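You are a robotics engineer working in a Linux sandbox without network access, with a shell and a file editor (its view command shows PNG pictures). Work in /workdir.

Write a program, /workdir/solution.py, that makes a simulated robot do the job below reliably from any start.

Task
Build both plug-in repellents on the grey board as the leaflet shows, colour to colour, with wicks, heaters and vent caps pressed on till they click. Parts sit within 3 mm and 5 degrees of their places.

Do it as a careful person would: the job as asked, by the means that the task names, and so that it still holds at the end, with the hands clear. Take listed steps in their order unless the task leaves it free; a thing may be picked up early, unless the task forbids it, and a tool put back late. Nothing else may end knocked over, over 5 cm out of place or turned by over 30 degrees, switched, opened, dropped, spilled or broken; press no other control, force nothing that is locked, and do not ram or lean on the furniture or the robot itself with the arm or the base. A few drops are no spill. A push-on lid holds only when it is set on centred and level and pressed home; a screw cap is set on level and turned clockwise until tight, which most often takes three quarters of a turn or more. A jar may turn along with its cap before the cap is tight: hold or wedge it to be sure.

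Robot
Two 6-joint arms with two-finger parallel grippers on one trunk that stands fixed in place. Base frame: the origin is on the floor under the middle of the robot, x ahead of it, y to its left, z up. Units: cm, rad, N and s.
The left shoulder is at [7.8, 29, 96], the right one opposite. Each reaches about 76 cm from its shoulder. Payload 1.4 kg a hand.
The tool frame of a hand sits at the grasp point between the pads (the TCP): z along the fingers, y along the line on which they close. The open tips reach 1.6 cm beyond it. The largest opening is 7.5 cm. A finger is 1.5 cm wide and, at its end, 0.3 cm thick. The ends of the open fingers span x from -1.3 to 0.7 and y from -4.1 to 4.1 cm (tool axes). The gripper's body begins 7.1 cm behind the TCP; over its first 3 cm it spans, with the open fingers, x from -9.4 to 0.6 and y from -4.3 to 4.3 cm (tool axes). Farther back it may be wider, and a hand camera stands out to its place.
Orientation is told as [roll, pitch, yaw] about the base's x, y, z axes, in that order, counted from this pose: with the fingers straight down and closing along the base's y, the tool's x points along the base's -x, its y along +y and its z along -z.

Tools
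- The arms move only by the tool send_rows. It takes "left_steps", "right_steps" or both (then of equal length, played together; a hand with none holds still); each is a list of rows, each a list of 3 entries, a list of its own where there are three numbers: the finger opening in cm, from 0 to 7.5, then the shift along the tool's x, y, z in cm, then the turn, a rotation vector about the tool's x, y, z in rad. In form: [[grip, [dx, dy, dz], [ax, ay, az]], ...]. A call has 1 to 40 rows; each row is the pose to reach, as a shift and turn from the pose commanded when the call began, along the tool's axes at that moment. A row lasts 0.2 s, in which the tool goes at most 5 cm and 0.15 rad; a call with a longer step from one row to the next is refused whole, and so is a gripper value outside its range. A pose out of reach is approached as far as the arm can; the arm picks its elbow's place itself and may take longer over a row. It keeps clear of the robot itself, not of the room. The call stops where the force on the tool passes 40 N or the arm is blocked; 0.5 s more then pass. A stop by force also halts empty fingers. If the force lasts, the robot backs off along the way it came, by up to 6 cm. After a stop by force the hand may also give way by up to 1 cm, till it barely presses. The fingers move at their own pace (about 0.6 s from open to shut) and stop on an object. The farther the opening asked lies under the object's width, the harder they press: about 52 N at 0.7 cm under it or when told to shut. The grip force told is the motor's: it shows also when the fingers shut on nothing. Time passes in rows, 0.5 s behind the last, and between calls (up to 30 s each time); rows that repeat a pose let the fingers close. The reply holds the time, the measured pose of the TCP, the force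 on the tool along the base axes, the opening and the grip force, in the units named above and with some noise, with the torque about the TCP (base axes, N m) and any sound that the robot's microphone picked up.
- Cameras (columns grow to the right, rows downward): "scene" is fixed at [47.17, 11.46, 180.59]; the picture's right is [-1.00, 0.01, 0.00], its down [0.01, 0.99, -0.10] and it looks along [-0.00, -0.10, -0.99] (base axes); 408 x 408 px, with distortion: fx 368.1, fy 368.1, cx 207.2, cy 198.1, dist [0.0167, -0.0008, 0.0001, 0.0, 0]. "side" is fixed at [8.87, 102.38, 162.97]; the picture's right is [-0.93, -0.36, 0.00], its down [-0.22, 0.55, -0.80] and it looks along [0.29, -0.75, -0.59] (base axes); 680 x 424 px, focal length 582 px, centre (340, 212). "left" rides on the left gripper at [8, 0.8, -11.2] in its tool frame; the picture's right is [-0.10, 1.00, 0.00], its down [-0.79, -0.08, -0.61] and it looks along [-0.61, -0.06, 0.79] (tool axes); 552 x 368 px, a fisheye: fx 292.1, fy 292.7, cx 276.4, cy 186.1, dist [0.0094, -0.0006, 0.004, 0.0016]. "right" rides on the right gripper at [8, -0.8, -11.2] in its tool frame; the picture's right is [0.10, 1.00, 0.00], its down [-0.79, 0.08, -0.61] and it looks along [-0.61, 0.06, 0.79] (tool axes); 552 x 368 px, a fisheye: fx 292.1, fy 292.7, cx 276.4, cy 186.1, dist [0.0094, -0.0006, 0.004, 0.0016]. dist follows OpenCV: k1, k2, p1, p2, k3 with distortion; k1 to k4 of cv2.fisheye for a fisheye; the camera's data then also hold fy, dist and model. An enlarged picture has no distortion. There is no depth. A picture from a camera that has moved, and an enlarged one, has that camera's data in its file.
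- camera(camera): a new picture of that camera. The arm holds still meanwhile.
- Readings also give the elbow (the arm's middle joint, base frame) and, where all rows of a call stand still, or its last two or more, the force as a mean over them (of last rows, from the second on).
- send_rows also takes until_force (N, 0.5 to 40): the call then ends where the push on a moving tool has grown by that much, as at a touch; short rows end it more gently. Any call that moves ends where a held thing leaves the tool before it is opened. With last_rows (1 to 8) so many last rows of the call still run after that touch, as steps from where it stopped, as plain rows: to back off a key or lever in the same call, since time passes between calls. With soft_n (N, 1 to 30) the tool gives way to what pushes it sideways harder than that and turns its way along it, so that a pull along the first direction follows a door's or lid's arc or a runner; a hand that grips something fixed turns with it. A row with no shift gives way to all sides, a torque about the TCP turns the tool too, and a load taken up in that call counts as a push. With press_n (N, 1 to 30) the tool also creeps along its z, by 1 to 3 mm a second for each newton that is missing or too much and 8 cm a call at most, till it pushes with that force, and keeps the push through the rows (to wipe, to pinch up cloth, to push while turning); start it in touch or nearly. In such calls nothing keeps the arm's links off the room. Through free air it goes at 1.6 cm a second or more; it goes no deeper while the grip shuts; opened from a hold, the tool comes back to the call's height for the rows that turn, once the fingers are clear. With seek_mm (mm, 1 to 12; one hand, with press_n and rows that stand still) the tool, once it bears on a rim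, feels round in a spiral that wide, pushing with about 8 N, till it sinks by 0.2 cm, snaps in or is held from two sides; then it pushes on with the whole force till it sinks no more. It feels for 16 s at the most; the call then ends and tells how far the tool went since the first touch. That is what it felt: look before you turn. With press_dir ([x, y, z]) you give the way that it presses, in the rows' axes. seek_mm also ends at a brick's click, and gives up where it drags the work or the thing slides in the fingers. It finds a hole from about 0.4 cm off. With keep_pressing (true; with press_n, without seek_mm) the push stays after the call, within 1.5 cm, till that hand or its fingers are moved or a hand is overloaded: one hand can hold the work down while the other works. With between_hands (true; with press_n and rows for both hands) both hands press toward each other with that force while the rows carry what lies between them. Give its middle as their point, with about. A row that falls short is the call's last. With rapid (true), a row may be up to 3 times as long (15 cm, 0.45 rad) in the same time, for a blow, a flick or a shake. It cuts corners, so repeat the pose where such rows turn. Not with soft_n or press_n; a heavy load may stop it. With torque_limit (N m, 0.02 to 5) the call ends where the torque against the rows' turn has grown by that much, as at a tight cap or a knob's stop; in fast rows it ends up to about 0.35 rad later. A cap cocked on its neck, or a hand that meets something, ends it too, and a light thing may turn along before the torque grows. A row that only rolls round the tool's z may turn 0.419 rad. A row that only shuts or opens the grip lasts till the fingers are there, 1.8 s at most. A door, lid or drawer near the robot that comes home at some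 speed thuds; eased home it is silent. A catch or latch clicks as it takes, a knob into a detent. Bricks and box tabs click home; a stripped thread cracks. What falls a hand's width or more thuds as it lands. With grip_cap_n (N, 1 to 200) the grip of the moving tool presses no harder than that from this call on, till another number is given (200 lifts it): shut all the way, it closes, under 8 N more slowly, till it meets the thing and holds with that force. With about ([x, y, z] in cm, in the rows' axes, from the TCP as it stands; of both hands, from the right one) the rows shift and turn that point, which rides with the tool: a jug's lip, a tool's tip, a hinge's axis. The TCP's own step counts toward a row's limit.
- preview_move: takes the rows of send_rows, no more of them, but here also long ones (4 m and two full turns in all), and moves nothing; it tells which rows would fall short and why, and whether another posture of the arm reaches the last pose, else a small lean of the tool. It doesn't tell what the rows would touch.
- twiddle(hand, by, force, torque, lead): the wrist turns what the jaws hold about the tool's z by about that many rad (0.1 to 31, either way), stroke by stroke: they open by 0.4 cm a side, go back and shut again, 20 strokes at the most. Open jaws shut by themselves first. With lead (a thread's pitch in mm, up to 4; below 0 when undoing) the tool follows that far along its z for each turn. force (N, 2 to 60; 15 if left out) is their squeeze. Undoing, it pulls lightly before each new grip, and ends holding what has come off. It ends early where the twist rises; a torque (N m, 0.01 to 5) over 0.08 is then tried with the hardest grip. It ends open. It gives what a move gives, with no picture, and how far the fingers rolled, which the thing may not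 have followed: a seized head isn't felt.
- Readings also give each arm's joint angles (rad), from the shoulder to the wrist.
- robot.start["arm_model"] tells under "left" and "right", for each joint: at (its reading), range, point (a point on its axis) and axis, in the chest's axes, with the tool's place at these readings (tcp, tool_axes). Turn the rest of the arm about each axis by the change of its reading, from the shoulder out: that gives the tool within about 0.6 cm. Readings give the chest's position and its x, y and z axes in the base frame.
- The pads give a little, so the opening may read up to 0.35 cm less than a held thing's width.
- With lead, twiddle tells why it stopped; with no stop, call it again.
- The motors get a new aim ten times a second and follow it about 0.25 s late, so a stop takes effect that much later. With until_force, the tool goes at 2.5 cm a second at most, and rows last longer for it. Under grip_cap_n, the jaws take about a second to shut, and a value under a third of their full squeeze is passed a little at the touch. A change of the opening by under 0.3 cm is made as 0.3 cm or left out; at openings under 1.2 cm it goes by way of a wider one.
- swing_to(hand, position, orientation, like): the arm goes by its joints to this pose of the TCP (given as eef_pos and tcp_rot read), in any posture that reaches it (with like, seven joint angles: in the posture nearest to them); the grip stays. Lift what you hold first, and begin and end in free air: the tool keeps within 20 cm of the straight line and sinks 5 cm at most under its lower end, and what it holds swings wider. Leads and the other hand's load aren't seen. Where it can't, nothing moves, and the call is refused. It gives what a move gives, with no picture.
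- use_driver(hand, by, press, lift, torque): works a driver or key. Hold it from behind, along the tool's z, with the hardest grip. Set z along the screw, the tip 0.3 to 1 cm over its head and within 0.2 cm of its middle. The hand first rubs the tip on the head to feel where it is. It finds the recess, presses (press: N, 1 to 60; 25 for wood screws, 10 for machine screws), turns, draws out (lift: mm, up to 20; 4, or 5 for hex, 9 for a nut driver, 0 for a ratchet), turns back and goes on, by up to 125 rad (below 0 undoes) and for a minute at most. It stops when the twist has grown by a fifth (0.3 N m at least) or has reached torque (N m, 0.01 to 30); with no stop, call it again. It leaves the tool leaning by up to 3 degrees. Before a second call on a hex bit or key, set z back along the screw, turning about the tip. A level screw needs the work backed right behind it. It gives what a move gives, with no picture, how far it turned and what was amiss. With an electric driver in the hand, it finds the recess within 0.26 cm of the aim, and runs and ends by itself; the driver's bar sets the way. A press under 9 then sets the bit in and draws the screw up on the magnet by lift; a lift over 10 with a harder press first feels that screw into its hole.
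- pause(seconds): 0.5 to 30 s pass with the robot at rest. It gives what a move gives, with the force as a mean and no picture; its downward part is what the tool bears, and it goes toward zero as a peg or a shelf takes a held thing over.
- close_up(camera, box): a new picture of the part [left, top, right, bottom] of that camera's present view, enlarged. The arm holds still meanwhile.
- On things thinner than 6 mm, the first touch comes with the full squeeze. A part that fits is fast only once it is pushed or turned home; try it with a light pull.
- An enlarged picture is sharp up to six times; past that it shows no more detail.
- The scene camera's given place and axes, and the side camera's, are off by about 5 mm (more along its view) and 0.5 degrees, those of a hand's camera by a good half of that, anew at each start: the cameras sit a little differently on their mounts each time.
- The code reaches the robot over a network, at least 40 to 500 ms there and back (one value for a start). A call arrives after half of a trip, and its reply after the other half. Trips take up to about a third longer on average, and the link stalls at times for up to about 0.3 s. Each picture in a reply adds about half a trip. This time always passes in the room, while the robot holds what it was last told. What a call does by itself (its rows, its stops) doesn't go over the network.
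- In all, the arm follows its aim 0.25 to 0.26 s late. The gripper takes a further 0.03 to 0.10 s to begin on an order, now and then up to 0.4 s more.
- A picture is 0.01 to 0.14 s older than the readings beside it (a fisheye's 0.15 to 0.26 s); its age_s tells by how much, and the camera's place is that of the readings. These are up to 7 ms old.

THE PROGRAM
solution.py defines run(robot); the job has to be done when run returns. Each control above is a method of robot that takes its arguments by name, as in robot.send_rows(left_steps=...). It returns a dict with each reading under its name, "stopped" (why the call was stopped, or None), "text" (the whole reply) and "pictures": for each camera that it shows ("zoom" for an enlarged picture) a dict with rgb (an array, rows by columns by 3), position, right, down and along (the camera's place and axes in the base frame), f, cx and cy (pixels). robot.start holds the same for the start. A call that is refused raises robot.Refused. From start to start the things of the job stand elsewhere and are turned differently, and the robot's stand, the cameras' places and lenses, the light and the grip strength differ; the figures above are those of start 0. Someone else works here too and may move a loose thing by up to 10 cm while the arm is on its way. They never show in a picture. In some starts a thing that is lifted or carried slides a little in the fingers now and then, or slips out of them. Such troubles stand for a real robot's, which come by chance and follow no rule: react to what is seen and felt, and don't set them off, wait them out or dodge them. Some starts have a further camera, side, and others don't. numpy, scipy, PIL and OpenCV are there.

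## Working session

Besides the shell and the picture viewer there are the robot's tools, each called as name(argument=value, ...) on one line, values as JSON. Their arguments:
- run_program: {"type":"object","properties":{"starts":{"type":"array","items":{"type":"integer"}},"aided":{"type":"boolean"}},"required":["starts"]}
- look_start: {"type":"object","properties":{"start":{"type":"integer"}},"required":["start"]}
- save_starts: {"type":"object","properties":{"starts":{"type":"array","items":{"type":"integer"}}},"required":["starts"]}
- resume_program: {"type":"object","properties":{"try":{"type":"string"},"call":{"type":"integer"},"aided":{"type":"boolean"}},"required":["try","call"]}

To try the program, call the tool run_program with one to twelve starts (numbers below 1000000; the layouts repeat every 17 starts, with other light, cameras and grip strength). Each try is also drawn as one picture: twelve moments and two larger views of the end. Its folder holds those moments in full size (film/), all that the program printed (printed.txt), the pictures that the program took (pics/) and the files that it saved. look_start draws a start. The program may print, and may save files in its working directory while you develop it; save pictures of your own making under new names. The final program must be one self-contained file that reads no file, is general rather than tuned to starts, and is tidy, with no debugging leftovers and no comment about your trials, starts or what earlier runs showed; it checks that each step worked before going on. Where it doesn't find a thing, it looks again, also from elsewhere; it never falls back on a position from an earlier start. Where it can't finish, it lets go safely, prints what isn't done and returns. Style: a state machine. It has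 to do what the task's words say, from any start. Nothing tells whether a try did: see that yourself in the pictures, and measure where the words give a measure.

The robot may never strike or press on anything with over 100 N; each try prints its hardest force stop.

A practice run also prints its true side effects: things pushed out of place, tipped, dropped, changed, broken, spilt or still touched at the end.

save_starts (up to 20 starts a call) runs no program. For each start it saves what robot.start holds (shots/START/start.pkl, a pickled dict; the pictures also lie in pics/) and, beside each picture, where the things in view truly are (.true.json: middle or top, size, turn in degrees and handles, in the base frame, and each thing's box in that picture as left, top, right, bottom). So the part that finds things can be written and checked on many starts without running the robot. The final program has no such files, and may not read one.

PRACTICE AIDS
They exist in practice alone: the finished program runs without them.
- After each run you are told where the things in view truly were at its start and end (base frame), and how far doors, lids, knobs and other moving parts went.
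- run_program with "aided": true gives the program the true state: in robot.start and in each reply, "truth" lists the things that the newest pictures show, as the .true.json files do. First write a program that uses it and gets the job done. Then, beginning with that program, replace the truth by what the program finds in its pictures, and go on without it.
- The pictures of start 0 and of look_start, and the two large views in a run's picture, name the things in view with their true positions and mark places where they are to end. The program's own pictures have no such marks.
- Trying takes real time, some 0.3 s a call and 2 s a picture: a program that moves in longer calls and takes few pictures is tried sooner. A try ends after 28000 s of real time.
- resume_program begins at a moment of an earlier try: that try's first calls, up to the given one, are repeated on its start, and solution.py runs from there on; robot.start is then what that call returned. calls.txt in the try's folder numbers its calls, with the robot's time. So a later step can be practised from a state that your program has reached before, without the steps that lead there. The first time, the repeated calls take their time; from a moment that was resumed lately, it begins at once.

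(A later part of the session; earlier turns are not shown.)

```bash
cd /workdir && cat src/a_base.py src/b_shape.py src/c_view.py
```

```text
import collections
import contextlib
import copy
import functools
import itertools
import math

import cv2
import numpy as np
from scipy.spatial import ConvexHull
from scipy.spatial.transform import Rotation

X, Y, Z = np.eye(3)
HANDS = ("left", "right")


# ---------------------------------------------------------------- rigid poses

def turn(vector):
    return cv2.Rodrigues(np.asarray(vector, float))[0]


def turn_of(matrix):
    return Rotation.from_matrix(matrix[:3, :3]).as_rotvec()


def pose(position=(0, 0, 0), axes=None):
    out = np.eye(4)
    out[:3, 3] = position
    if axes is not None:
        out[:3, :3] = axes
    return out


def spin(vector):
    return pose(axes=turn(vector))


def inv(frame):
    return pose(-frame[:3, :3].T @ frame[:3, 3], frame[:3, :3].T)


def apply(frame, points):
    return np.asarray(points, float) @ frame[:3, :3].T + frame[:3, 3]


def placed(frames, points):
    return np.einsum("...ij,pj->...pi", frames[..., :3, :3], points) + frames[..., None, :3, 3]


def unit(vector):
    vector = np.asarray(vector, float)
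    return vector / np.maximum(np.linalg.norm(vector, axis=-1, keepdims=True), 1e-12)


def twisted(frames, shift, twist):
    """Poses moved by shift and turned in place by twist."""
    out = np.array(frames)
    out[..., :3, 3] += shift
    out[..., :3, :3] = twist @ out[..., :3, :3]
    return out


def shifted(frames, shift):
    return twisted(frames, shift, np.eye(3))


def difference(one, other):
    return np.r_[(one - other)[:3, 3], turn_of(one @ inv(other))]


def angle_between(one, other):
    return np.linalg.norm(turn_of(one @ inv(other)))


def distance_between(one, other):
    return np.linalg.norm(one[:3, 3] - other[:3, 3])


def best_of(rows):
    """The row that has the highest first entry."""
    return max(rows, key=lambda row: row[0])


def between(start, end, part):
    return twisted(start, part * (end - start)[:3, 3], turn(part * turn_of(end @ inv(start))))


def hand_axes(heading, tilt):
    """Tool axes with the fingers leaning from straight down towards the heading, away from the camera."""
    return turn(Z * heading) @ turn(-Y * tilt) @ np.diag([-1.0, 1.0, -1.0])


# ---------------------------------------------------------------- arm kinematics

BASE = {"left": np.array([6.0, 30.0, 96.0]), "right": np.array([6.0, -30.0, 96.0])}
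OUTWARD = {"left": 1.0, "right": -1.0}
SHOULDER, UPPER, FORE, FORE_BEND, WRIST = 2.0, 26.4, 25.224, 0.2402, 7.38
WRIST_IN_TOOL = np.array([-4.39, 0.0, -16.65])
LOW = np.array([-2.58, -1.535, 0.24, -1.535, -1.535, -2.059])
HIGH = np.array([2.58, 2.059, 3.054, 1.535, 1.535, 2.059])
STIFFNESS = np.array([200.0, 350.0, 230.0, 15.0, 15.0, 9.0])


def forward(hand, q):
    """Tool poses for one or many rows of joint angles: heading, shoulder, elbow, wrist pitch, wrist yaw, roll."""
    rows = np.atleast_2d(q)
    pitch = rows[:, 1:4].sum(1)
    axes = (Rotation.from_euler("ZYX", np.c_[rows[:, 0], pitch, rows[:, 4]])
            * Rotation.from_rotvec(rows[:, 5:] * Z)).as_matrix()
    tools = np.tile(np.eye(4), (len(rows), 1, 1))
    tools[:, :3, :3], tools[:, :3, 3] = axes, arm_points(hand, rows)[:, -1] - axes @ WRIST_IN_TOOL
    return tools.reshape(*np.shape(q)[:-1], 4, 4)


def arm_points(hand, q):
    """Two points along the forearm, the wrist's pitch joint, the motor that stands out there, and its yaw joint."""
    pitch = q[..., 1:4].sum(-1)
    angles = np.stack([q[..., 1], q[..., 1] + q[..., 2] - FORE_BEND, pitch, pitch - np.pi / 2], -1)
    lengths = np.array([[UPPER] * 5, FORE * np.array([0.4, 0.7, 1, 1, 1]), [0, 0, 0, WRIST, WRIST], [0, 0, 0, 5.8, 0]])
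    reach, rise = SHOULDER + np.sin(angles) @ lengths, np.cos(angles) @ lengths
    return BASE[hand] + np.stack([reach * np.cos(q[..., :1]), reach * np.sin(q[..., :1]), rise], -1)


def bend_to(reach, rise):
    """The shoulder and elbow angles that put the wrist's pitch joint there."""
    bend = np.arccos(np.clip((reach ** 2 + rise ** 2 - UPPER ** 2 - FORE ** 2) / (2 * UPPER * FORE), -1, 1))
    return np.arctan2(reach, rise) - np.arctan2(FORE * np.sin(bend), UPPER + FORE * np.cos(bend)), bend + FORE_BEND


def inverse(hand, tools, offsets=0.0):
    """Joint angles, less their offsets, for one or many tool poses, and how far (rad) they stay from their limits."""
    axes = tools[..., :3, :3]
    wrist = tools[..., :3, 3] + axes @ WRIST_IN_TOOL - BASE[hand]
    heading = np.arctan2(wrist[..., 1], wrist[..., 0])
    cos, sin = np.cos(heading), np.sin(heading)
    ahead = cos[..., None] * axes[..., 0, :] + sin[..., None] * axes[..., 1, :]
    aside = -sin[..., None] * axes[..., 0, :] + cos[..., None] * axes[..., 1, :]
    pitch = np.mod(np.arctan2(ahead[..., 2], axes[..., 2, 2]) + 0.8, 2 * np.pi) - 0.8
    yaw = -np.arcsin(np.clip(aside[..., 2], -1, 1))
    roll = np.arctan2(aside[..., 0], aside[..., 1])
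    reach = np.hypot(wrist[..., 0], wrist[..., 1]) - SHOULDER - WRIST * np.sin(pitch)
    rise = wrist[..., 2] - WRIST * np.cos(pitch)
    shoulder, elbow = bend_to(reach, rise)
    q = np.stack([heading, shoulder, elbow, pitch - shoulder - elbow, yaw, roll], -1) - offsets
    room = np.minimum(q - LOW, HIGH - q)
    room[..., 2] = np.minimum((UPPER + FORE - np.hypot(reach, rise)) / 10.0, HIGH[2] - elbow)
    room[..., 4] -= 0.15
    return q, room.min(-1)


def yielding(hand, tool, point, force):
    """The step, in the tool's frame, by which a force (N) at a point of the tool bends the soft joints."""
    q = inverse(hand, tool)[0]
    here, local = forward(hand, q), apply(inv(tool), point)
    slopes = (placed(forward(hand, q + 1e-4 * np.eye(6)), local[None])[:, 0] - apply(here, local)) / 1e-2
    return inv(here) @ forward(hand, q + slopes @ force / STIFFNESS)


def tool_pose(reply, hand):
    axes = Rotation.from_euler("xyz", reply[hand + "_tcp_rot"]).as_matrix() @ np.diag([-1.0, 1.0, -1.0])
    return pose(reply[hand + "_eef_pos"], axes)


class Limb:
    """An arm's kinematics in the frame of the room's model.

    Its readings are off that frame by offsets of the wrist's joints, and then by a shift and a twist."""

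    def __init__(self, hand):
        self.hand, self.offsets, self.shift, self.twist = hand, np.zeros(6), np.zeros(3), np.eye(3)
        self.sightings, self.mishaps = [], []

    def bent(self, tools, offsets):
        q = inverse(self.hand, tools)[0]
        return forward(self.hand, q + offsets) @ np.linalg.solve(forward(self.hand, q), tools)

    def as_read(self, tools):
        return self.bent(twisted(tools, -self.shift, self.twist.T), -self.offsets)

    def as_true(self, reads):
        return twisted(self.bent(reads, self.offsets), self.shift, self.twist)

    def joints(self, tools):
        return inverse(self.hand, twisted(tools, -self.shift, self.twist.T), self.offsets)

    def learn(self, read, tool):
        """Fits the offsets to the last sighting in each posture so far; shift and twist take up the rest of this one."""
        q, spread = inverse(self.hand, read)[0], np.array([0.3, 0.3, 0.3, 0.012, 0.012, 0.03])
        slopes = [difference(moved, forward(self.hand, q)) / 1e-4 for moved in forward(self.hand, q + 1e-4 * np.eye(6)[3:])]
        self.sightings = [row for row in self.sightings if np.abs(row[0] - q).max() > 0.25]
        self.sightings.append((q, np.r_[slopes, np.eye(6)[:3], [difference(tool, read)]] / spread))
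        system = np.hstack([np.eye(7, 6) / [0.035, 0.03, 0.035, 0.8, 0.8, 0.3]] + [rows for _, rows in self.sightings])
        self.offsets[3:] = np.linalg.lstsq(system[:6].T, system[6], rcond=None)[0][:3]
        rest = difference(tool, self.bent(read, self.offsets))
        self.shift, self.twist = rest[:3], turn(rest[3:])


# ---------------------------------------------------------------- shapes that can be ray-cast and outlined

PALETTE = {"table": (105, 135, 115), "white": (172, 176, 174), "plate": (62, 70, 78), "grey": (72, 80, 86),
           "black": (33, 34, 33), "orange": (150, 85, 38), "blue": (44, 78, 118), "amber": (130, 108, 52),
           "wood": (135, 103, 62), "steel": (130, 130, 130), "hole": (22, 22, 22), "ink": (60, 60, 60),
           "unknown": (100, 105, 105)}
PAINT = {name: index for index, name in enumerate(PALETTE)}
TONES = np.log(np.array(list(PALETTE.values()), float) + 8.0)
CORNERS = np.array([[x, y, z] for x in (0, 1) for y in (0, 1) for z in (0, 1)])


class Shape:
    """A rigid model made of turned profiles and convex blocks, in its own frame (cm)."""

    def __init__(self):
        self.cones = np.zeros((0, 7))
        self.blocks = []
        self.marks = np.zeros((0, 7))

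    def lathe(self, profile, centre=(0.0, 0.0), samples=40):
        """Profile rows are (radius, height, paint up to the next row, trust in the circle at this row)."""
        angle = np.arange(samples) * 2 * np.pi / samples
        out = np.stack([np.cos(angle), np.sin(angle), 0 * angle], 1)
        for (r0, z0, paint, trust), following in zip(profile, profile[1:] + [None]):
            if following:
                self.cones = np.vstack([self.cones, [*centre, r0, z0, *following[:2], PAINT[paint]]])
            if trust:
                ring = np.c_[out * r0 + [*centre, z0], np.cross(Z, out), np.full(samples, trust)]
                self.marks = np.vstack([self.marks, ring[::1 if r0 > 0.7 else 2 if r0 > 0.35 else 4]])
        return self

    def line(self, start, end, trust, samples):
        start, end = np.asarray(start, float), np.asarray(end, float)
        part = (np.arange(samples)[:, None] + 0.5) / samples
        rows = np.c_[start + part * (end - start), np.tile([*unit(end - start), trust], (samples, 1))]
        self.marks = np.vstack([self.marks, rows])
        return self

    def block(self, points, paint):
        """The convex hull of the points."""
        planes = np.unique(ConvexHull(points).equations.round(5), axis=0)
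        self.blocks.append((planes, PAINT[paint]))
        return self

    def box(self, low, high, paint, trust=1.0, samples=(12, 12, 4)):
        points = np.asarray(low) + CORNERS * (np.asarray(high) - low)
        for index, corner in enumerate(CORNERS):
            for axis in np.flatnonzero(corner == 0):
                self.line(points[index], points[index + (4, 2, 1)[axis]], trust, samples[axis])
        return self.block(points, paint)

    def joined(self, other, shift):
        """This shape together with another one, which is moved by shift."""
        both, (x, y, z) = Shape(), shift
        both.cones = np.vstack([self.cones, other.cones + [x, y, 0, z, 0, z, 0]])
        both.marks = np.vstack([self.marks, other.marks + [x, y, z, 0, 0, 0, 0]])
        both.blocks = self.blocks + [(planes - np.outer(planes[:, :3] @ shift, [0, 0, 0, 1]), paint)
                                     for planes, paint in other.blocks]
        return both

    def outline(self, eye):
        """Edge samples (point, tangent, trust), with the silhouettes of the turned faces seen from eye."""
        cx, cy, r0, z0, r1, z1 = self.cones[np.abs(self.cones[:, 3] - self.cones[:, 5]) > 0.25, :6].T
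        away = np.hypot(eye[0] - cx, eye[1] - cy)
        ratio = (r0 + (r1 - r0) / (z1 - z0) * (eye[2] - z0)) / np.maximum(away, 1e-6)
        rows = [self.marks]
        for side in (-1, 1):
            angle = np.arctan2(eye[1] - cy, eye[0] - cx) + side * np.arccos(np.clip(ratio, -1, 1))
            start = np.stack([cx + r0 * np.cos(angle), cy + r0 * np.sin(angle), z0], 1)
            end = np.stack([cx + r1 * np.cos(angle), cy + r1 * np.sin(angle), z1], 1)
            count = np.clip(np.round(np.abs(z1 - z0) * 4), 2, 14).astype(int)
            which = np.repeat(np.arange(len(count)), count)
            part = ((np.arange(len(which)) - (np.cumsum(count) - count)[which] + 0.5) / count[which])[:, None]
            rows.append(np.c_[(start[which] + part * (end - start)[which]), unit(end - start)[which],
                              np.abs(ratio[which]) < 1])
        return np.vstack(rows)

    def cast(self, eye, rays):
        """Depth, paint and normal of the first face that each unit ray from eye meets."""
        depth, paint, normal = np.full(len(rays), np.inf), np.zeros(len(rays), int), np.zeros((len(rays), 3))
        dx, dy, dz = rays.T[:, :, None]
        with np.errstate(divide="ignore", invalid="ignore"):
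            if len(self.cones):
                cx, cy, r0, z0, r1, z1, paints = self.cones.T
                ox, oy, oz = eye[0] - cx, eye[1] - cy, eye[2] - z0
                flat = np.abs(z1 - z0) < 1e-6
                slope = np.where(flat, 0.0, (r1 - r0) / (z1 - z0))
                a = dx ** 2 + dy ** 2 - (slope * dz) ** 2
                b = ox * dx + oy * dy - (r0 + slope * oz) * slope * dz
                root = np.sqrt(b ** 2 - a * (ox ** 2 + oy ** 2 - (r0 + slope * oz) ** 2))
                hits = -oz / dz
                radius = np.hypot(ox + hits * dx, oy + hits * dy)
                hits = np.where(flat & (hits > 0) & ((radius - r0) * (radius - r1) <= 0), hits, np.inf)
                for t in ((-b - root) / a, (-b + root) / a):
                    z = oz + t * dz
                    hits = np.where(~flat & (t > 0) & (z * (z - z1 + z0) <= 0) & (t < hits), t, hits)
                first = hits.argmin(1)
                depth, paint = hits.min(1), paints[first].astype(int)
                out = (eye + np.minimum(depth, 1e3)[:, None] * rays)[:, :2] - self.cones[first, :2]
                normal = np.where(flat[first, None], Z, unit(np.c_[unit(out), -slope[first]]))
            for planes, colour in self.blocks:
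                speed = rays @ planes[:, :3].T
                t = -(planes[:, :3] @ eye + planes[:, 3]) / speed
                enter = np.where(speed < 0, t, -np.inf)
                near = enter.max(1)
                hit = (near < np.where(speed >= 0, t, np.inf).min(1)) & (near > 0) & (near < depth)
                depth[hit], paint[hit], normal[hit] = near[hit], colour, planes[enter.argmax(1)[hit], :3]
        return depth, paint, normal * -np.sign((normal * rays).sum(1))[:, None]


# ---------------------------------------------------------------- fitting shapes to pictures

TABLE_Z = 74.0


class View:
    """An undistorted picture with the camera's pose (x right, y down, z along the view)."""

    def __init__(self, picture, camera=None):
        axes = np.array([picture["right"], picture["down"], picture["along"]], float).T
        self.camera = pose(picture["position"], Rotation.from_matrix(axes).as_matrix()) if camera is None else camera
        self.f = float(picture["f"])
        self.centre = np.array([picture["cx"], picture["cy"]], float) - 0.5
        self.rgb = np.asarray(picture["rgb"], np.float32)
        self.size = np.array(self.rgb.shape[1::-1])
        self.blurred = {}

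    def smooth(self, sigma):
        sigma = round(sigma, 1)
        if sigma not in self.blurred:
            self.blurred[sigma] = cv2.GaussianBlur(self.rgb, (0, 0), sigma)
        return self.blurred[sigma]

    def project(self, points):
        local = apply(inv(self.camera), points)
        return local[..., :2] / np.maximum(local[..., 2:], 0.1) * self.f + self.centre

    def rays(self, pixels):
        flat = (np.asarray(pixels, float) - self.centre) / self.f
        return unit(np.concatenate([flat, np.ones_like(flat[..., :1])], -1)) @ self.camera[:3, :3].T

    def on_level(self, pixels, height):
        rays = self.rays(pixels)
        return self.camera[:3, 3] + rays * (height - self.camera[2, 3]) / np.minimum(rays[..., 2:], -1e-3)

    def inside(self, pixels, margin=2):
        return ((pixels >= margin) & (pixels <= self.size - 1 - margin)).all(-1)

    def cast(self, bodies, pixels):
        """What a list of (shape, pose) shows at these pixels: depth, paint, normal."""
        eye, rays = self.camera[:3, 3], self.rays(pixels)
        depth, paint = np.full(len(rays), np.inf), np.full(len(rays), PAINT["table"])
        normal = np.tile(Z, (len(rays), 1))
        for shape, frame in bodies:
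            d, p, n = shape.cast(apply(inv(frame), eye), rays @ frame[:3, :3])
            hit = d < depth
            depth[hit], paint[hit], normal[hit] = d[hit], p[hit], n[hit] @ frame[:3, :3].T
        return depth, paint, normal


def sample(image, pixels):
    pixels = pixels.astype(np.float32)
    return cv2.remap(image, pixels[..., 0], pixels[..., 1], cv2.INTER_LINEAR, borderMode=cv2.BORDER_REPLICATE)


class Edges:
    """The visible edge samples of a posed shape, with the change of colour to expect across each."""

    def __init__(self, view, shape, frame, others=(), gap=1.2):
        eye = view.camera[:3, 3]
        rows = shape.outline(apply(inv(frame), eye))
        points = apply(frame, rows[:, :3])
        pixels = view.project(points)
        index = np.flatnonzero((rows[:, 6] > 0) & view.inside(pixels, 3))
        points, pixels = points[index], pixels[index]
        across = unit(view.project(points + 0.01 * rows[index, 3:6] @ frame[:3, :3].T) - pixels)[:, ::-1] * [1, -1]
        sides = np.r_[pixels - gap * across, pixels + gap * across]
        depth, paint, normal = view.cast([(shape, frame), *others], sides)
        depth, paint, normal = depth.reshape(2, -1), paint.reshape(2, -1), normal.reshape(2, -1, 3)
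        distance = np.linalg.norm(points - eye, axis=1)
        slack = 0.12 + np.sqrt(5 * gap * distance / view.f)
        free = view.cast([(shape, frame), *others], pixels)[0] > distance - 0.08
        seen = free & (np.abs(depth.min(0) - distance) < slack)
        step = (paint[0] != paint[1]) | ((normal[0] * normal[1]).sum(1) < 0.8)
        shade = 0.22 * np.clip(normal[..., 2] - 1, -2.0, 0)
        change = TONES[paint[1]] - TONES[paint[0]] + (shade[1] - shade[0])[:, None]
        keep = seen & step
        self.index, self.local = index[keep], rows[index[keep], :3]
        self.pixels, self.across, self.change = pixels[keep], across[keep], change[keep]
        self.plain = (paint[0] == paint[1])[keep]
        self.vague = (paint == PAINT["unknown"]).any(0)[keep]
        self.trust = rows[index[keep], 6] * np.where(self.plain, 0.6, 1.0)

    def __len__(self):
        return len(self.index)

    def agreement(self, change):
        """How well (0..1) changes of log colour, one row of them per sample, fit the expected ones."""
        light, wanted = change.mean(-1), self.change.mean(-1)[:, None]
        hue, wanted_hue = change - light[..., None], (self.change - wanted)[:, None]
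        size = np.linalg.norm(wanted_hue, axis=-1)
        along = (hue * wanted_hue).sum(-1) / np.maximum(size, 1e-6) ** 2
        stray = np.linalg.norm(hue - np.clip(along, 0, 1.4)[..., None] * wanted_hue, axis=-1)
        by_hue = np.clip(along / 0.5, -1, 1) * np.minimum(size / 0.2, 1)
        signed = np.clip(light * np.sign(wanted) / np.maximum(0.45 * np.abs(wanted), 0.1), -1, 1)
        sure = np.clip(np.abs(wanted) / 0.5, 0, 1)
        by_light = sure * signed + (1 - sure) * np.minimum(np.abs(light) / 0.15, 0.8)
        share = np.minimum(size / 0.3, 0.85)
        fit = np.clip(share * by_hue + (1 - share) * by_light, 0, 1)
        fit /= 1 + (stray / (0.12 + 0.15 * self.plain[:, None] + 0.3 * size + 0.15 * np.abs(light))) ** 4
        return np.where(self.vague[:, None], np.minimum(np.linalg.norm(change, axis=-1) / 0.4, 0.6), fit)


def slide(view, shape, frame, others, reach, grain):
    """Slides the outline over the picture by up to reach (cm); gives the best score and pose.

    grain (cm) is the step of the search, and about as much as the outline may be wrong in shape."""
    edges = Edges(view, shape, frame, others)
    if len(edges) < 12:
        return 0.0, frame
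    middle = apply(frame, edges.local.mean(0))
    scale = view.f / apply(inv(view.camera), middle)[2]
    step = max(grain * scale, 1.0)
    count = int(np.ceil(reach * scale / step))
    shifts = step * np.stack(np.meshgrid(*[np.arange(-count, count + 1)] * 2), -1).reshape(-1, 2)
    shifts = shifts[np.linalg.norm(shifts, axis=1) <= (count + 0.5) * step]
    image = np.log(view.smooth(0.5 * step) + 8.0)
    spots, side = edges.pixels[:, None] + shifts, step * edges.across[:, None]
    fit = edges.agreement(sample(image, spots + side) - sample(image, spots - side)) * view.inside(spots)
    scores = edges.trust @ fit / edges.trust.sum()
    best = (scores - 0.04 * (shifts ** 2).sum(1) / (reach * scale) ** 2).argmax()
    before, after = view.rays(view.project(middle) + [[0, 0], shifts[best]])
    swing = pose(view.camera[:3, 3]) @ spin(np.cross(before, after)) @ pose(-view.camera[:3, 3])
    return scores[best], swing @ frame


def find_edges(view, edges, reach):
    """For each sample, the offset (px) across the edge to the likeliest picture edge, and its likelihood."""
    step = max(reach / 10.0, 0.5)
    half = max(int(round(1.6 / step)), 1)
    offsets = step * np.arange(-int(reach / step) - half - 1, int(reach / step) + half + 2)
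    along = edges.across[:, None, ::-1] * [1, -1]
    spots = edges.pixels[:, None] + offsets[:, None] * edges.across[:, None]
    image = view.smooth(max(0.7, 0.6 * step))
    profile = sum(sample(image, spots + k * along) for k in (-1.5, 0, 1.5)) / 3
    slope = np.linalg.norm(profile[:, 2:] - profile[:, :-2], axis=-1)
    slope = slope[:, half - 1:slope.shape[1] - half + 1]
    logs = np.log(profile + 8.0)
    fit = edges.agreement(logs[:, 2 * half:] - logs[:, :-2 * half])[:, 1:-1]
    left, middle, right = slope[:, :-2], slope[:, 1:-1], slope[:, 2:]
    offsets = offsets[half + 1:-half - 1]
    fit = fit * ((middle >= left) & (middle > right)) * view.inside(spots[:, half + 1:-half - 1])
    rows = np.arange(len(fit))
    best = (fit * middle ** 0.3 * np.exp(-0.7 * (offsets / reach) ** 2)).argmax(1)
    left, middle, right = left[rows, best], middle[rows, best], right[rows, best]
    fine = 0.5 * (left - right) / np.minimum(left - 2 * middle + right, -1e-6)
    return offsets[best] + step * np.clip(fine, -1, 1), fit[rows, best]


def nudged(frame, twist, pivot):
    return pose(pivot + twist[:3]) @ spin(twist[3:]) @ pose(-pivot) @ frame


def springs(shifts, turns, axes=np.eye(3)):
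    """The stiffness that ties a fit to its prior pose, from the standard deviations along and about these axes."""
    both = np.kron(np.eye(2), axes)
    return both / np.r_[np.broadcast_to(shifts, 3), np.broadcast_to(turns, 3)] ** 2 @ both.T


def refine(view, shape, frame, others, prior, stiffness, reaches):
    """Fits the pose to the picture's edges. Gives the share of the outline that fits, and the pose."""
    share = 0.0
    for reach in reaches:
        edges = Edges(view, shape, frame, others)
        if len(edges) < 12:
            return 0.0, frame
        middle = edges.local.mean(0)
        scale = view.f / apply(inv(view.camera) @ frame, middle)[2]
        reach = max(reach * scale, 2.0)
        offsets, fit = find_edges(view, edges, reach)
        targets = edges.pixels + offsets[:, None] * edges.across
        noise = max(0.12 * reach, 0.5)
        for width in (4.0, 2.5, 1.5, 1.5):
            points, pivot = apply(frame, edges.local), apply(frame, middle)
            local = apply(inv(view.camera), points)
            slope = np.c_[edges.across, -(edges.across * local[:, :2]).sum(1) / local[:, 2]] * view.f / local[:, 2:]
            slope = slope @ view.camera[:3, :3].T
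            jacobian = np.c_[slope, np.cross(points - pivot, slope)]
            error = ((targets - view.project(points)) * edges.across).sum(1)
            weight = edges.trust * fit / (1 + (error / (width * noise)) ** 2) ** 2 / (3 * noise) ** 2
            back = np.r_[apply(prior, middle) - pivot, turn_of(prior @ inv(frame))]
            twist = np.linalg.solve(jacobian.T * weight @ jacobian + stiffness,
                                    jacobian.T @ (weight * error) + stiffness @ back)
            frame = nudged(frame, twist, pivot)
        share = float(edges.trust @ (np.minimum(fit / 0.6, 1) * (np.abs(error) < 1.2 + 0.012 * scale)) / edges.trust.sum())
    return share, frame
```

```bash
cd /workdir && cat src/d_parts.py src/e_find.py
```

```text
# ---------------------------------------------------------------- the hand and the things of the job

TIP, TIP_FRONT, TIP_BACK = 1.6, 0.55, -0.64
FINGER = np.array([[TIP, TIP_BACK, 0.0, 0.28], [-1.03, -2.8, 0.04, 0.76], [-5.4, -6.94, 0.3, 2.55]])
HAND_CAMERA = np.array([8.85, 0.0, -12.3])
SIDES = {"orange": -5.5, "blue": 5.5}
RING_Y, SOCKET, PLATE_TOP, STRIP_TOP, BLOCK_TOP = -1.95, 5.2, 1.2, 6.4, 4.7


def fingers_shape(gap):
    shape = Shape()
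    for side in (-1, 1):
        tip, knee, root = ([(x, side * (gap / 2 + y), z) for x in (TIP_FRONT, back) for y in (inner, outer)]
                           for z, back, inner, outer in FINGER)
        shape.block(tip + knee, "black").block(knee + root, "black")
        shape.line(tip[0], tip[1], 1, 4).line(tip[0], tip[2], 1, 6)
        for corner in (1, 2):
            shape.line(tip[corner], knee[corner], 1, 12).line(knee[corner], root[corner], 1, 12)
    return shape.block(CORNERS * [10.25, 13, 3] + [-9.6, -6.5, -9.3], "black")


@functools.lru_cache(None)
def hand_cloud(gap, outward=0.0):
    """Points on the fingers, the gripper's body, its motor and its camera, in the tool frame."""
    points = []
    for z in (1.6, 1.0, 0.3, -0.4, -1.03, -2.0, -3.0, -4.2, -5.4):
        back, inner, outer = (np.interp(-z, -FINGER[:, 0], column) for column in FINGER.T[1:])
        points += [(x, side * (gap / 2 + y), z) for side in (-1, 1) for y in (inner, outer)
                   for x in np.linspace(back, TIP_FRONT, 3 if z > -1.5 else 4)]
    half = max(4.3, gap / 2 + 2.75)
    points += [(x, y, z) for z in (-6.4, -9.6) for x in np.linspace(-10, 0.65, 5) for y in np.linspace(-half, half, 5)]
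    points += [(-4.4 + 3.1 * math.cos(a), 3.1 * math.sin(a), z) for z in (-12, -14.5, -17, -19.5) for a in range(6)]
    points += [(x, 0.1 * outward * x, -12.2) for x in (0.5, 2.5, 4.5, 6.5)]
    camera = pose(HAND_CAMERA + 0.9 * outward * Y) @ spin(-0.66 * Y) @ spin(0.1 * outward * Z)
    return np.vstack([points, apply(camera, 2.2 * (CORNERS - 0.5))])


Grip = collections.namedtuple("Grip", "tool width gap cost")


def grip(point, depth, axes, width, cost=0.0, spare=1.8):
    """The grip that has this point between the pads, depth beyond the TCP."""
    return Grip(pose(point, axes) @ pose((0.1 * (TIP - depth), 0, -depth)), width, min(width + spare, 7.5), cost)


def top_grip(lowest, axes, width, cost):
    """The grip on a stub, with the finger ends coming no lower than a point on its axis."""
    tool = pose(lowest, axes) @ pose((0, 0, -TIP))
    ends = apply(tool, [(TIP_FRONT, 0, TIP), (TIP_BACK, 0, TIP), (-1.2, 0, 0.9)])
    middle = apply(tool, (-0.1, 0, TIP - 0.3))
    return Grip(shifted(tool, np.r_[lowest[:2] - middle[:2], lowest[2] - ends[:, 2].min()]), width, width + 1.8, cost)


class Kind:
    """A sort of thing: its looks, the room it takes, how it rests on the table and how it is held.

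    Solids are rows (is round, low corner, high corner)."""

    def __init__(self, name, paints, shape, solids, rests=(np.eye(4),), grips=(), turned=False, middle=None):
        self.name, self.paints, self.shape = name, paints, shape
        self.solids, self.rests, self.turned = solids, rests, turned
        points = []
        for is_round, low, high in solids:
            angle = np.arange(8) * np.pi / 4
            rim = np.c_[np.cos(angle), np.sin(angle)]
            rim = rim if is_round else np.round(rim)
            points += [np.add(low, np.subtract(high, low) * [*(0.5 + 0.5 * xy), z]) for xy in rim for z in (0, 0.5, 1)]
        self.cloud = np.array(points)
        self.middle = np.array(middle) if middle else (self.cloud.min(0) + self.cloud.max(0)) / 2
        self.radius = np.linalg.norm(self.cloud - self.middle, axis=1).max()
        self.grips = [row for row in grips if self.distance(apply(row.tool, hand_cloud(row.width + 0.4))).min() > 0.12]

    def distance(self, points):
        """Signed distance of points in the thing's frame from its solids."""
        nearest = np.full(len(points), np.inf)
        for is_round, low, high in self.solids:
            half, offset = np.subtract(high, low) / 2, points - np.add(high, low) / 2
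            out = np.abs(offset) - half
            if is_round:
                out = np.c_[np.hypot(offset[:, 0], offset[:, 1]) - half[0], out[:, 2]]
            nearest = np.minimum(nearest, np.linalg.norm(np.maximum(out, 0), axis=1) + np.minimum(out.max(1), 0))
        return nearest


def cylinder(radius, low, high, x=0.0, y=0.0):
    return True, (x - radius, y - radius, low), (x + radius, y + radius, high)


def lying(radius, middle):
    return pose(Z * radius) @ spin(Y * np.pi / 2) @ pose(-Z * middle)


PITCHES = np.radians(np.arange(-176.25, 180, 7.5))
TILTS = np.radians(np.arange(-45, 68, 7.5))


def board_kind():
    shape = Shape().box((-11, -6.25, 0), (11, 6.25, PLATE_TOP), "plate", 0.3, (24, 14, 1))
    shape.box((-10, 0.86, PLATE_TOP), (10, 5.645, STRIP_TOP), "white", 1.0, (30, 8, 8))
    solids = [(False, (-11, -6.25, 0), (11, 6.25, PLATE_TOP)), (False, (-10, 0.85, 0), (10, 5.65, STRIP_TOP))]
    top = STRIP_TOP + 0.005
    for colour, x in SIDES.items():
        shape.lathe([(2.35, PLATE_TOP, colour, 0.6), (2.35, 2.5, colour, 1), (1.9, 2.5, colour, 1),
                     (1.9, PLATE_TOP, colour, 0.4)], (x, RING_Y))
        shape.lathe([(2.005, top, colour, 0.7), (1.845, top, colour, 0.7)], (x, RING_Y + SOCKET))
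        for side in (-0.95, 0.95):
            shape.lathe([(0.26, top, "hole", 0.3), (0, top, "hole", 0)], (x + side, RING_Y + SOCKET))
        solids.append(cylinder(2.35, 0, 2.5, x, RING_Y))
    return Kind("board", ("white", "plate"), shape, solids)


def block_kind():
    low, high = (-3, -8.5, 0), (3, 8.5, BLOCK_TOP)
    grips = [grip((0, y, 3.6), 0.6, hand_axes(along, tilt), 6.0)
             for y in (-6.5, 6.5) for along in (-np.pi / 2, np.pi / 2) for tilt in TILTS]
    return Kind("block", ("wood",), Shape().box(low, high, "wood", 1, (8, 20, 6)), [(False, low, high)], grips=grips)


def leaflet_kind():
    """The frame lies in the sheet: x along its foot, z up its slope, y into the stand behind it."""
    shape = Shape().block(CORNERS * [42, 0.2, 30.6] - [21, 0, 0], "white")
    corners = [(-21, 0, 0), (21, 0, 0), (21, 0, 30.6), (-21, 0, 30.6)]
    for start, end in zip(corners, corners[1:] + corners[:1]):
        shape.line(start, end, 1, 30)
    shape.box((5.7, -0.01, 2.6), (19.4, 0.1, 7.2), "ink", 0).box((-7, -0.01, 4.3), (2, 0.1, 10), "ink", 0)
    return Kind("leaflet", ("white", "orange", "blue"), shape, [(False, (-21, 0, 0), (21, 14, 30.6))], [spin(-X * np.pi / 6)], middle=(0, 0, 15.3))


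def bottle_kind():
    shape = Shape().lathe([(0, 0, "amber", 0), (1.57, 0, "amber", 0.3), (1.75, 0.18, "amber", 1), (1.755, 1.57, "amber", 0),
                           (1.768, 1.59, "white", 1), (1.768, 3.41, "amber", 1), (1.75, 3.43, "amber", 0),
                           (1.75, 3.8, "amber", 0), (1.68, 4.04, "amber", 0), (1.06, 4.6, "unknown", 0.3),
                           (0.768, 4.6, "amber", 0.4), (0.768, 5.4, "unknown", 0.6), (0.505, 5.4, "amber", 0.6),
                           (0.505, 4.0, "amber", 0), (0, 4.0, "amber", 0)])
    grips = [grip(Z * 3.1, 0.3, hand_axes(0, pitch), 3.5) for pitch in PITCHES]
    grips += [top_grip(Z * 4.6, hand_axes(0, tilt), 1.55, 2.0) for tilt in TILTS]
    return Kind("bottle", ("amber",), shape, [cylinder(1.77, 0, 4.2), cylinder(0.8, 0, 5.4)],
                [np.eye(4), lying(1.77, 2.7)], grips, True)


def wick_kind():
    shape = Shape().lathe([(0, 0, "black", 0), (0.25, 0, "black", 1), (0.35, 0.25, "black", 0), (0.35, 4.9, "hole", 0),
                           (0.88, 4.9, "grey", 0), (0.88, 4.0, "white", 0.5), (1.15, 4.0, "white", 1),
                           (1.15, 5.22, "white", 0.7), (1.07, 5.3, "white", 0.7), (0.35, 5.3, "black", 1),
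                           (0.35, 6.85, "black", 0), (0.25, 7.1, "black", 1), (0, 7.1, "black", 0)])
    grips = [grip(Z * 4.65, 0.98, hand_axes(0, pitch), 2.3) for pitch in PITCHES]
    grips += [grip(Z * z, 1.2, hand_axes(0, pitch), 0.7, 2.0, 1.0) for pitch in PITCHES for z in (0.7, 6.6)]
    for side, axes in itertools.product((-1, 1), (np.eye(3), turn(Z * np.radians(5)))):
        grips.append(grip(axes @ (0.55, 0, 4.65), TIP, axes @ turn(side * X * np.pi / 2) @ turn(-Y * np.pi / 2), 1.3, 1.0))
    return Kind("wick", ("white", "black"), shape, [cylinder(0.35, 0, 7.1), cylinder(1.15, 4.0, 5.3)], [lying(1.15, 3.55)], grips, True)


def cap_kind(colour):
    shape = Shape().lathe([(1.6, 0, colour, 1), (2.1, 0, colour, 1), (2.1, 1.7, colour, 1), (0.59, 1.7, colour, 1),
                           (0.59, 1.0, colour, 1), (1.6, 1.0, colour, 0.5), (1.6, 0, colour, 0)])
    grips = [grip(Z * (0.85 + 0.42 * np.sign(math.cos(pitch))), 0.85, hand_axes(0, pitch), 4.2) for pitch in PITCHES]
    return Kind("cap", (colour,), shape, [cylinder(2.1, 0, 1.7)],
                [np.eye(4), lying(2.1, 0.85), pose(Z * 1.7) @ spin(X * np.pi)], grips, True)


def heater_kind(colour):
    shape = Shape().lathe([(1.3, 0, "white", 1), (2.5, 0, "white", 1), (2.51, 0.4, colour, 1), (2.51, 2.6, "white", 1),
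                           (2.5, 3.0, "white", 1), (1.5, 3.0, "grey", 1), (1.5, 3.8, "grey", 1), (0.635, 3.8, "grey", 1),
                           (0.635, 2.0, "hole", 0), (1.3, 2.0, "hole", 0), (1.3, 0, "hole", 0)])
    shape.box((-1.75, 1.7, 0.08), (1.75, 6.85, 2.46), colour, 0.6, (10, 14, 7))
    for side in (-0.95, 0.95):
        shape.lathe([(0, -1.8, "steel", 0), (0.2, -1.8, "steel", 0.3), (0.2, 0, "steel", 0)], (side, SOCKET))
    solids = [cylinder(2.5, 0, 3.0), cylinder(1.5, 0, 3.8), (False, (-1.8, 0, 0), (1.8, 6.9, 2.5)),
              (False, (-1.15, 5.0, -1.8), (1.15, 5.4, 0))]
    grips = []
    for along in (-np.pi / 2, np.pi / 2):
        grips += [grip((0, y, 1.55), 0.6, hand_axes(along, pitch), 3.6, cost)
                  for pitch in PITCHES for y, cost in ((4.5, 0.0), (5.5, 0.3))]
        grips += [grip(Z * 1.75, 0.4, hand_axes(along + swing, tilt), 5.0, 1.0 + swing ** 2)
                  for tilt in TILTS for swing in np.radians(np.arange(-36, 37, 12))]
    grips += [top_grip(Z * 3.17, hand_axes(heading, tilt), 3.0, 2.5)
              for tilt in TILTS for heading in np.radians(np.arange(0, 360, 12))]
    rests = [spin(X * 0.233) @ pose((0, 2.5, 0))]
    return Kind("heater", (colour,), shape, solids, [pose((0, -4.5, 0)) @ rest for rest in rests], grips)


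BOARD, BLOCK, LEAFLET, BOTTLE, WICK = board_kind(), block_kind(), leaflet_kind(), bottle_kind(), wick_kind()
HEATER = {colour: heater_kind(colour) for colour in SIDES}
CAP = {colour: cap_kind(colour) for colour in SIDES}
ROBOT = Kind("robot", (), Shape(), [(False, (-8, -42.5, 81), (17, 42.5, 86)), cylinder(6.5, 0, 175, -1, 0),
                                cylinder(5.5, 86, 100, 6, 30), cylinder(5.5, 86, 100, 6, -30)])
WALL, WALL_BEHIND_LEAFLET = Kind("wall", (), Shape(), [(False, (0, -150, 0), (20, 150, 200))]), 19.5
HEATER_ON_BLOCK, HEATER_WEIGHT = pose((0, 1.0, BLOCK_TOP)), np.array([0, 1.7, 0])
HEATER_PINS = np.array([(x, SOCKET, -0.9) for x in (-1.15, 0, 1.15)])

# Per part: its height over the table when home. Then, over that: where it is clear of everything, where it is just
# short of the first touch, how high it may be let go and how low it is brought in the hand. Last, the point and the
# finger opening to press it home with.
Seat = collections.namedtuple("Seat", "height clear mouth engaged lowest press_point press_gap")
SEATS = {"bottle": Seat(PLATE_TOP, 6.5, 1.9, 0.65, 0.0, (0, 0, 5.4), 2.8),
         "wick": Seat(1.89, 6.3, 5.2, 2.0, 1.0, (0, 0, 5.3), 0.9),
         "heater": Seat(STRIP_TOP, 4.5, 2.9, 1.2, 0.0, (0, 4.4, 2.5), 1.2),
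         "cap": Seat(STRIP_TOP + 3.0, 3.5, 1.3, 0.5, 0.0, (0, 0, 1.7), 2.2)}


class Thing:
    def __init__(self, kind, frame):
        self.kind, self.pose, self.handled, self.doubted = kind, frame, False, False
        self.first_place = self.middle

    @property
    def body(self):
        return self.kind.shape, self.pose

    @property
    def middle(self):
        return apply(self.pose, self.kind.middle)

    @property
    def points(self):
        return apply(self.pose, self.kind.cloud)

    def distance(self, points):
        return self.kind.distance(apply(inv(self.pose), points))


def rests_on(upper, lower):
    return upper.middle[2] > lower.middle[2] + 1 and lower.distance(upper.points).min() < 0.5


# ---------------------------------------------------------------- finding things by their colours

# Per paint, against the table's colour: log red/green, log blue/green, their spread, and the range of log brightness.
HUES = {"table": (0.0, 0.0, 0.045, -0.9, 0.5), "white": (0.15, 0.055, 0.055, -0.3, 1.0),
        "plate": (0.08, 0.12, 0.045, -1.3, -0.15), "grey": (0.08, 0.12, 0.06, -1.5, -0.05),
        "black": (0.05, 0.03, 0.15, -4.0, -0.75), "orange": (0.62, -0.47, 0.075, -1.8, 0.3),
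        "blue": (-0.27, 0.41, 0.08, -1.8, 0.1), "amber": (0.3, -0.4, 0.06, -1.2, 0.3),
        "wood": (0.33, -0.25, 0.05, -1.1, 0.3), "ink": (0.15, 0.05, 0.4, -4.0, -0.45)}
WORK_AREA = np.array([[17.0, -48.0], [88.0, 64.0]])


def grid(xs, ys):
    return np.stack(np.meshgrid(xs, ys), -1)


def on_table(points):
    return np.concatenate([points, np.full_like(points[..., :1], TABLE_Z, float)], -1)


def is_spinless(kind, frame):
    return kind.turned and abs(frame[2, 2]) > 0.9


def turned_about(frame, point, angle):
    """The pose turned about the vertical through a point of its own."""
    return nudged(frame, np.r_[0, 0, 0, 0, 0, angle], apply(frame, point))


class Paints:
    """How well (0..1) each pixel of a view fits each paint. The green of the table sets the white balance."""

    def __init__(self, view, table=None):
        self.view, self.maps = view, {}
        logs = np.log(view.smooth(0.5) + 8.0)
        tone = np.stack([logs[..., 0] - logs[..., 1], logs[..., 2] - logs[..., 1], logs.mean(-1)], -1)
        if table is None:
            some = tone[::3, ::3].reshape(-1, 3)
            some, table = some[(some[:, 2] > 3.9) & (some[:, 0] < -0.11)], np.array([-0.21, -0.07, 4.7])
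            for width in (0.09, 0.06, 0.04, 0.04):
                near = np.linalg.norm((some - table)[:, :2], axis=1) < width
                table = np.median(some[near], axis=0) if near.sum() > 50 else table
        self.table = table
        tone, neutral = np.float32(tone - table), np.float32(HUES["white"][:2])
        for name, (red, blue, spread, dark, light) in HUES.items():
            wanted, hue = np.float32([red, blue]) - neutral, tone[..., :2] - neutral
            if np.linalg.norm(wanted) > 0.25:
                wanted = np.clip(hue @ wanted / (wanted @ wanted), 0.75, 1.6)[..., None] * wanted
            beyond = np.maximum(np.maximum(dark - tone[..., 2], tone[..., 2] - light), 0)
            misfit = ((hue - wanted) ** 2).sum(-1) / (1.5 * spread) ** 2 + (beyond / 0.2) ** 2
            self.maps[name] = 1 / (1 + misfit ** 2)

    def bare(self, spots, radius):
        """Whether the table shows, and nothing else, within radius of each spot."""
        offsets = grid(*[np.linspace(-radius, radius, 9)] * 2).reshape(-1, 2)
        pixels = self.view.project(on_table(spots[:, None] + offsets[np.linalg.norm(offsets, axis=1) <= radius]))
        return ((sample(self.maps["table"], pixels) > 0.3) & self.view.inside(pixels)).mean(1) > 0.96

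    def table_heading(self, guess):
        """The heading, near the guess, that is square to the table's longest straight edge."""
        spots = grid(np.arange(0, 100, 0.5), np.arange(-60, 70, 0.5))
        pixels = self.view.project(on_table(spots))
        table = cv2.medianBlur(np.uint8(sample(self.maps["table"], pixels) > 0.4), 5)
        edge = spots[(table > cv2.erode(table, None)) & self.view.inside(pixels, 5)]
        return max(guess + np.radians(np.arange(-8, 8, 0.5)),
                   key=lambda angle: (np.bincount(np.int32(edge @ [math.cos(angle), math.sin(angle)] + 200)) ** 3).sum())

    def patch(self, kind, frame, reach, known):
        """The paints on a grid of pixels about a pose. Known things count as table, and hide what they stand over."""
        view, middle = self.view, apply(frame, kind.middle)
        scale = view.f / max(apply(inv(view.camera), middle)[2], 5.0)
        cell = max(kind.radius / 16, 1 / scale)
        edge = int(reach / cell) + 1
        count = int(kind.radius / cell) + 4 + edge
        pixels = view.project(middle) + cell * scale * grid(*[np.arange(-count, count + 1)] * 2)
        near = [thing.body for thing in known if np.linalg.norm(view.project(thing.middle) - pixels[count, count])
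                < 1.5 * scale * (count * cell + thing.kind.radius)]
        depth = view.cast(near, pixels.reshape(-1, 2))[0].reshape(pixels.shape[:2])
        floor = max(min(frame[2, 3], middle[2] - 1.2), TABLE_Z)
        hidden = (view.camera[2, 3] + depth * view.rays(pixels)[..., 2] > floor + 0.4) | ~view.inside(pixels, 0)
        spread = cell * scale / 4 * np.array([[1, 1], [1, -1], [-1, 1], [-1, -1]])
        maps = {PAINT[name]: np.float32(np.where(hidden, 0.1, sum(sample(image, pixels + d) for d in spread) / 4))
                for name, image in self.maps.items()}
        maps[PAINT["table"]][np.isfinite(depth)] = 0.8
        return pixels, maps, edge

    def match(self, kind, frames, reach, known=()):
        """The best score (0..1) and pose for a thing within reach (cm) of any of these poses, which share a place."""
        view, best, kernel = self.view, (0.0, frames[0]), np.ones((3, 3), np.uint8)
        pixels, maps, edge = self.patch(kind, frames[0], reach, known)
        inner = pixels[edge:-edge, edge:-edge]
        for frame in frames:
            depth, paint, _ = view.cast([(kind.shape, frame)], inner.reshape(-1, 2))
            paint, body = paint.reshape(inner.shape[:2]), np.uint8(np.isfinite(depth)).reshape(inner.shape[:2])
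            ring = cv2.dilate(body, kernel, iterations=3) - cv2.dilate(body, kernel)
            masks = {index: np.float32(ring if index == PAINT["table"] else paint == index)
                     for index in set(paint.ravel()) & set(maps)}
            weights = {index: mask.sum() ** 0.5 for index, mask in masks.items() if mask.any()}
            if len(weights) < 2:
                continue
            logs = sum(weight * np.log(0.03 + cv2.matchTemplate(maps[index], masks[index], cv2.TM_CCORR) / weight ** 2)
                       for index, weight in weights.items())
            row, column = np.unravel_index(logs.argmax(), logs.shape)
            score = math.exp(logs[row, column] / sum(weights.values()))
            if score > best[0]:
                middle = apply(frame, kind.middle)
                moved = view.project(middle) + pixels[row, column] - pixels[edge, edge]
                best = score, shifted(frame, view.on_level(moved, middle[2]) - middle)
            if best[0] < 0.12:
                break
        return best

    def polish(self, kind, frame, reach, known=()):
        """The best match near a pose, which may also turn about the vertical."""
        for step in (0.1, 0.1, 0.035):
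            turns = [0] if is_spinless(kind, frame) else [0, -step, step]
            score, frame = self.match(kind, [turned_about(frame, kind.middle, a) for a in turns], reach, known)
        return score, frame

    def search(self, kind, rests, known):
        """Likely poses for a thing of this kind anywhere on the table, as (score, pose), the best first."""
        view, cell, found, picked = self.view, max(5.0, 0.6 * kind.radius), [], []
        span = 2 * int(kind.radius * view.f / (view.camera[2, 3] - TABLE_Z) / 1.5) + 1
        seeds = np.ones(view.size[::-1], bool)
        for name in ("table", *kind.paints):
            seeds &= cv2.dilate(cv2.blur(self.maps[name], (2, 2)), np.ones((span, span), np.uint8)) > 0.55
        pixels = np.argwhere(seeds & (self.maps[kind.paints[0]] > 0.6))[:, ::-1].astype(float)
        pixels = pixels[::len(pixels) // 6000 + 1]
        pixels = pixels[~np.isfinite(view.cast([thing.body for thing in known], pixels)[0])]
        spots = view.on_level(pixels, TABLE_Z + apply(rests[0], kind.middle)[2])[:, :2]
        spots = spots[((spots > WORK_AREA[0]) & (spots < WORK_AREA[1])).all(1)]
        for spot in cell * np.unique(np.round(spots / cell), axis=0):
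            for rest in rests:
                base = shifted(rest, [*(spot - apply(rest, kind.middle)[:2]), TABLE_Z])
                angles = [0] if is_spinless(kind, rest) else range(-165, -14, 15) if kind is LEAFLET else range(0, 360, 15)
                frames = [turned_about(base, kind.middle, math.radians(angle)) for angle in angles]
                found.append(self.match(kind, frames, 0.75 * cell, known))
        for score, frame in sorted(found, key=lambda row: -row[0])[:10]:
            if all(np.linalg.norm(apply(frame, kind.middle) - apply(other, kind.middle)) > 0.6 * kind.radius
                   for _, other in picked):
                picked.append(self.polish(kind, frame, 0.15 * kind.radius + 0.5, known))
        return [(score, frame) for score, frame in sorted(picked, key=lambda row: -row[0])
                if all(thing.distance(apply(frame, kind.cloud)).min() > -1.2 for thing in known)]
```

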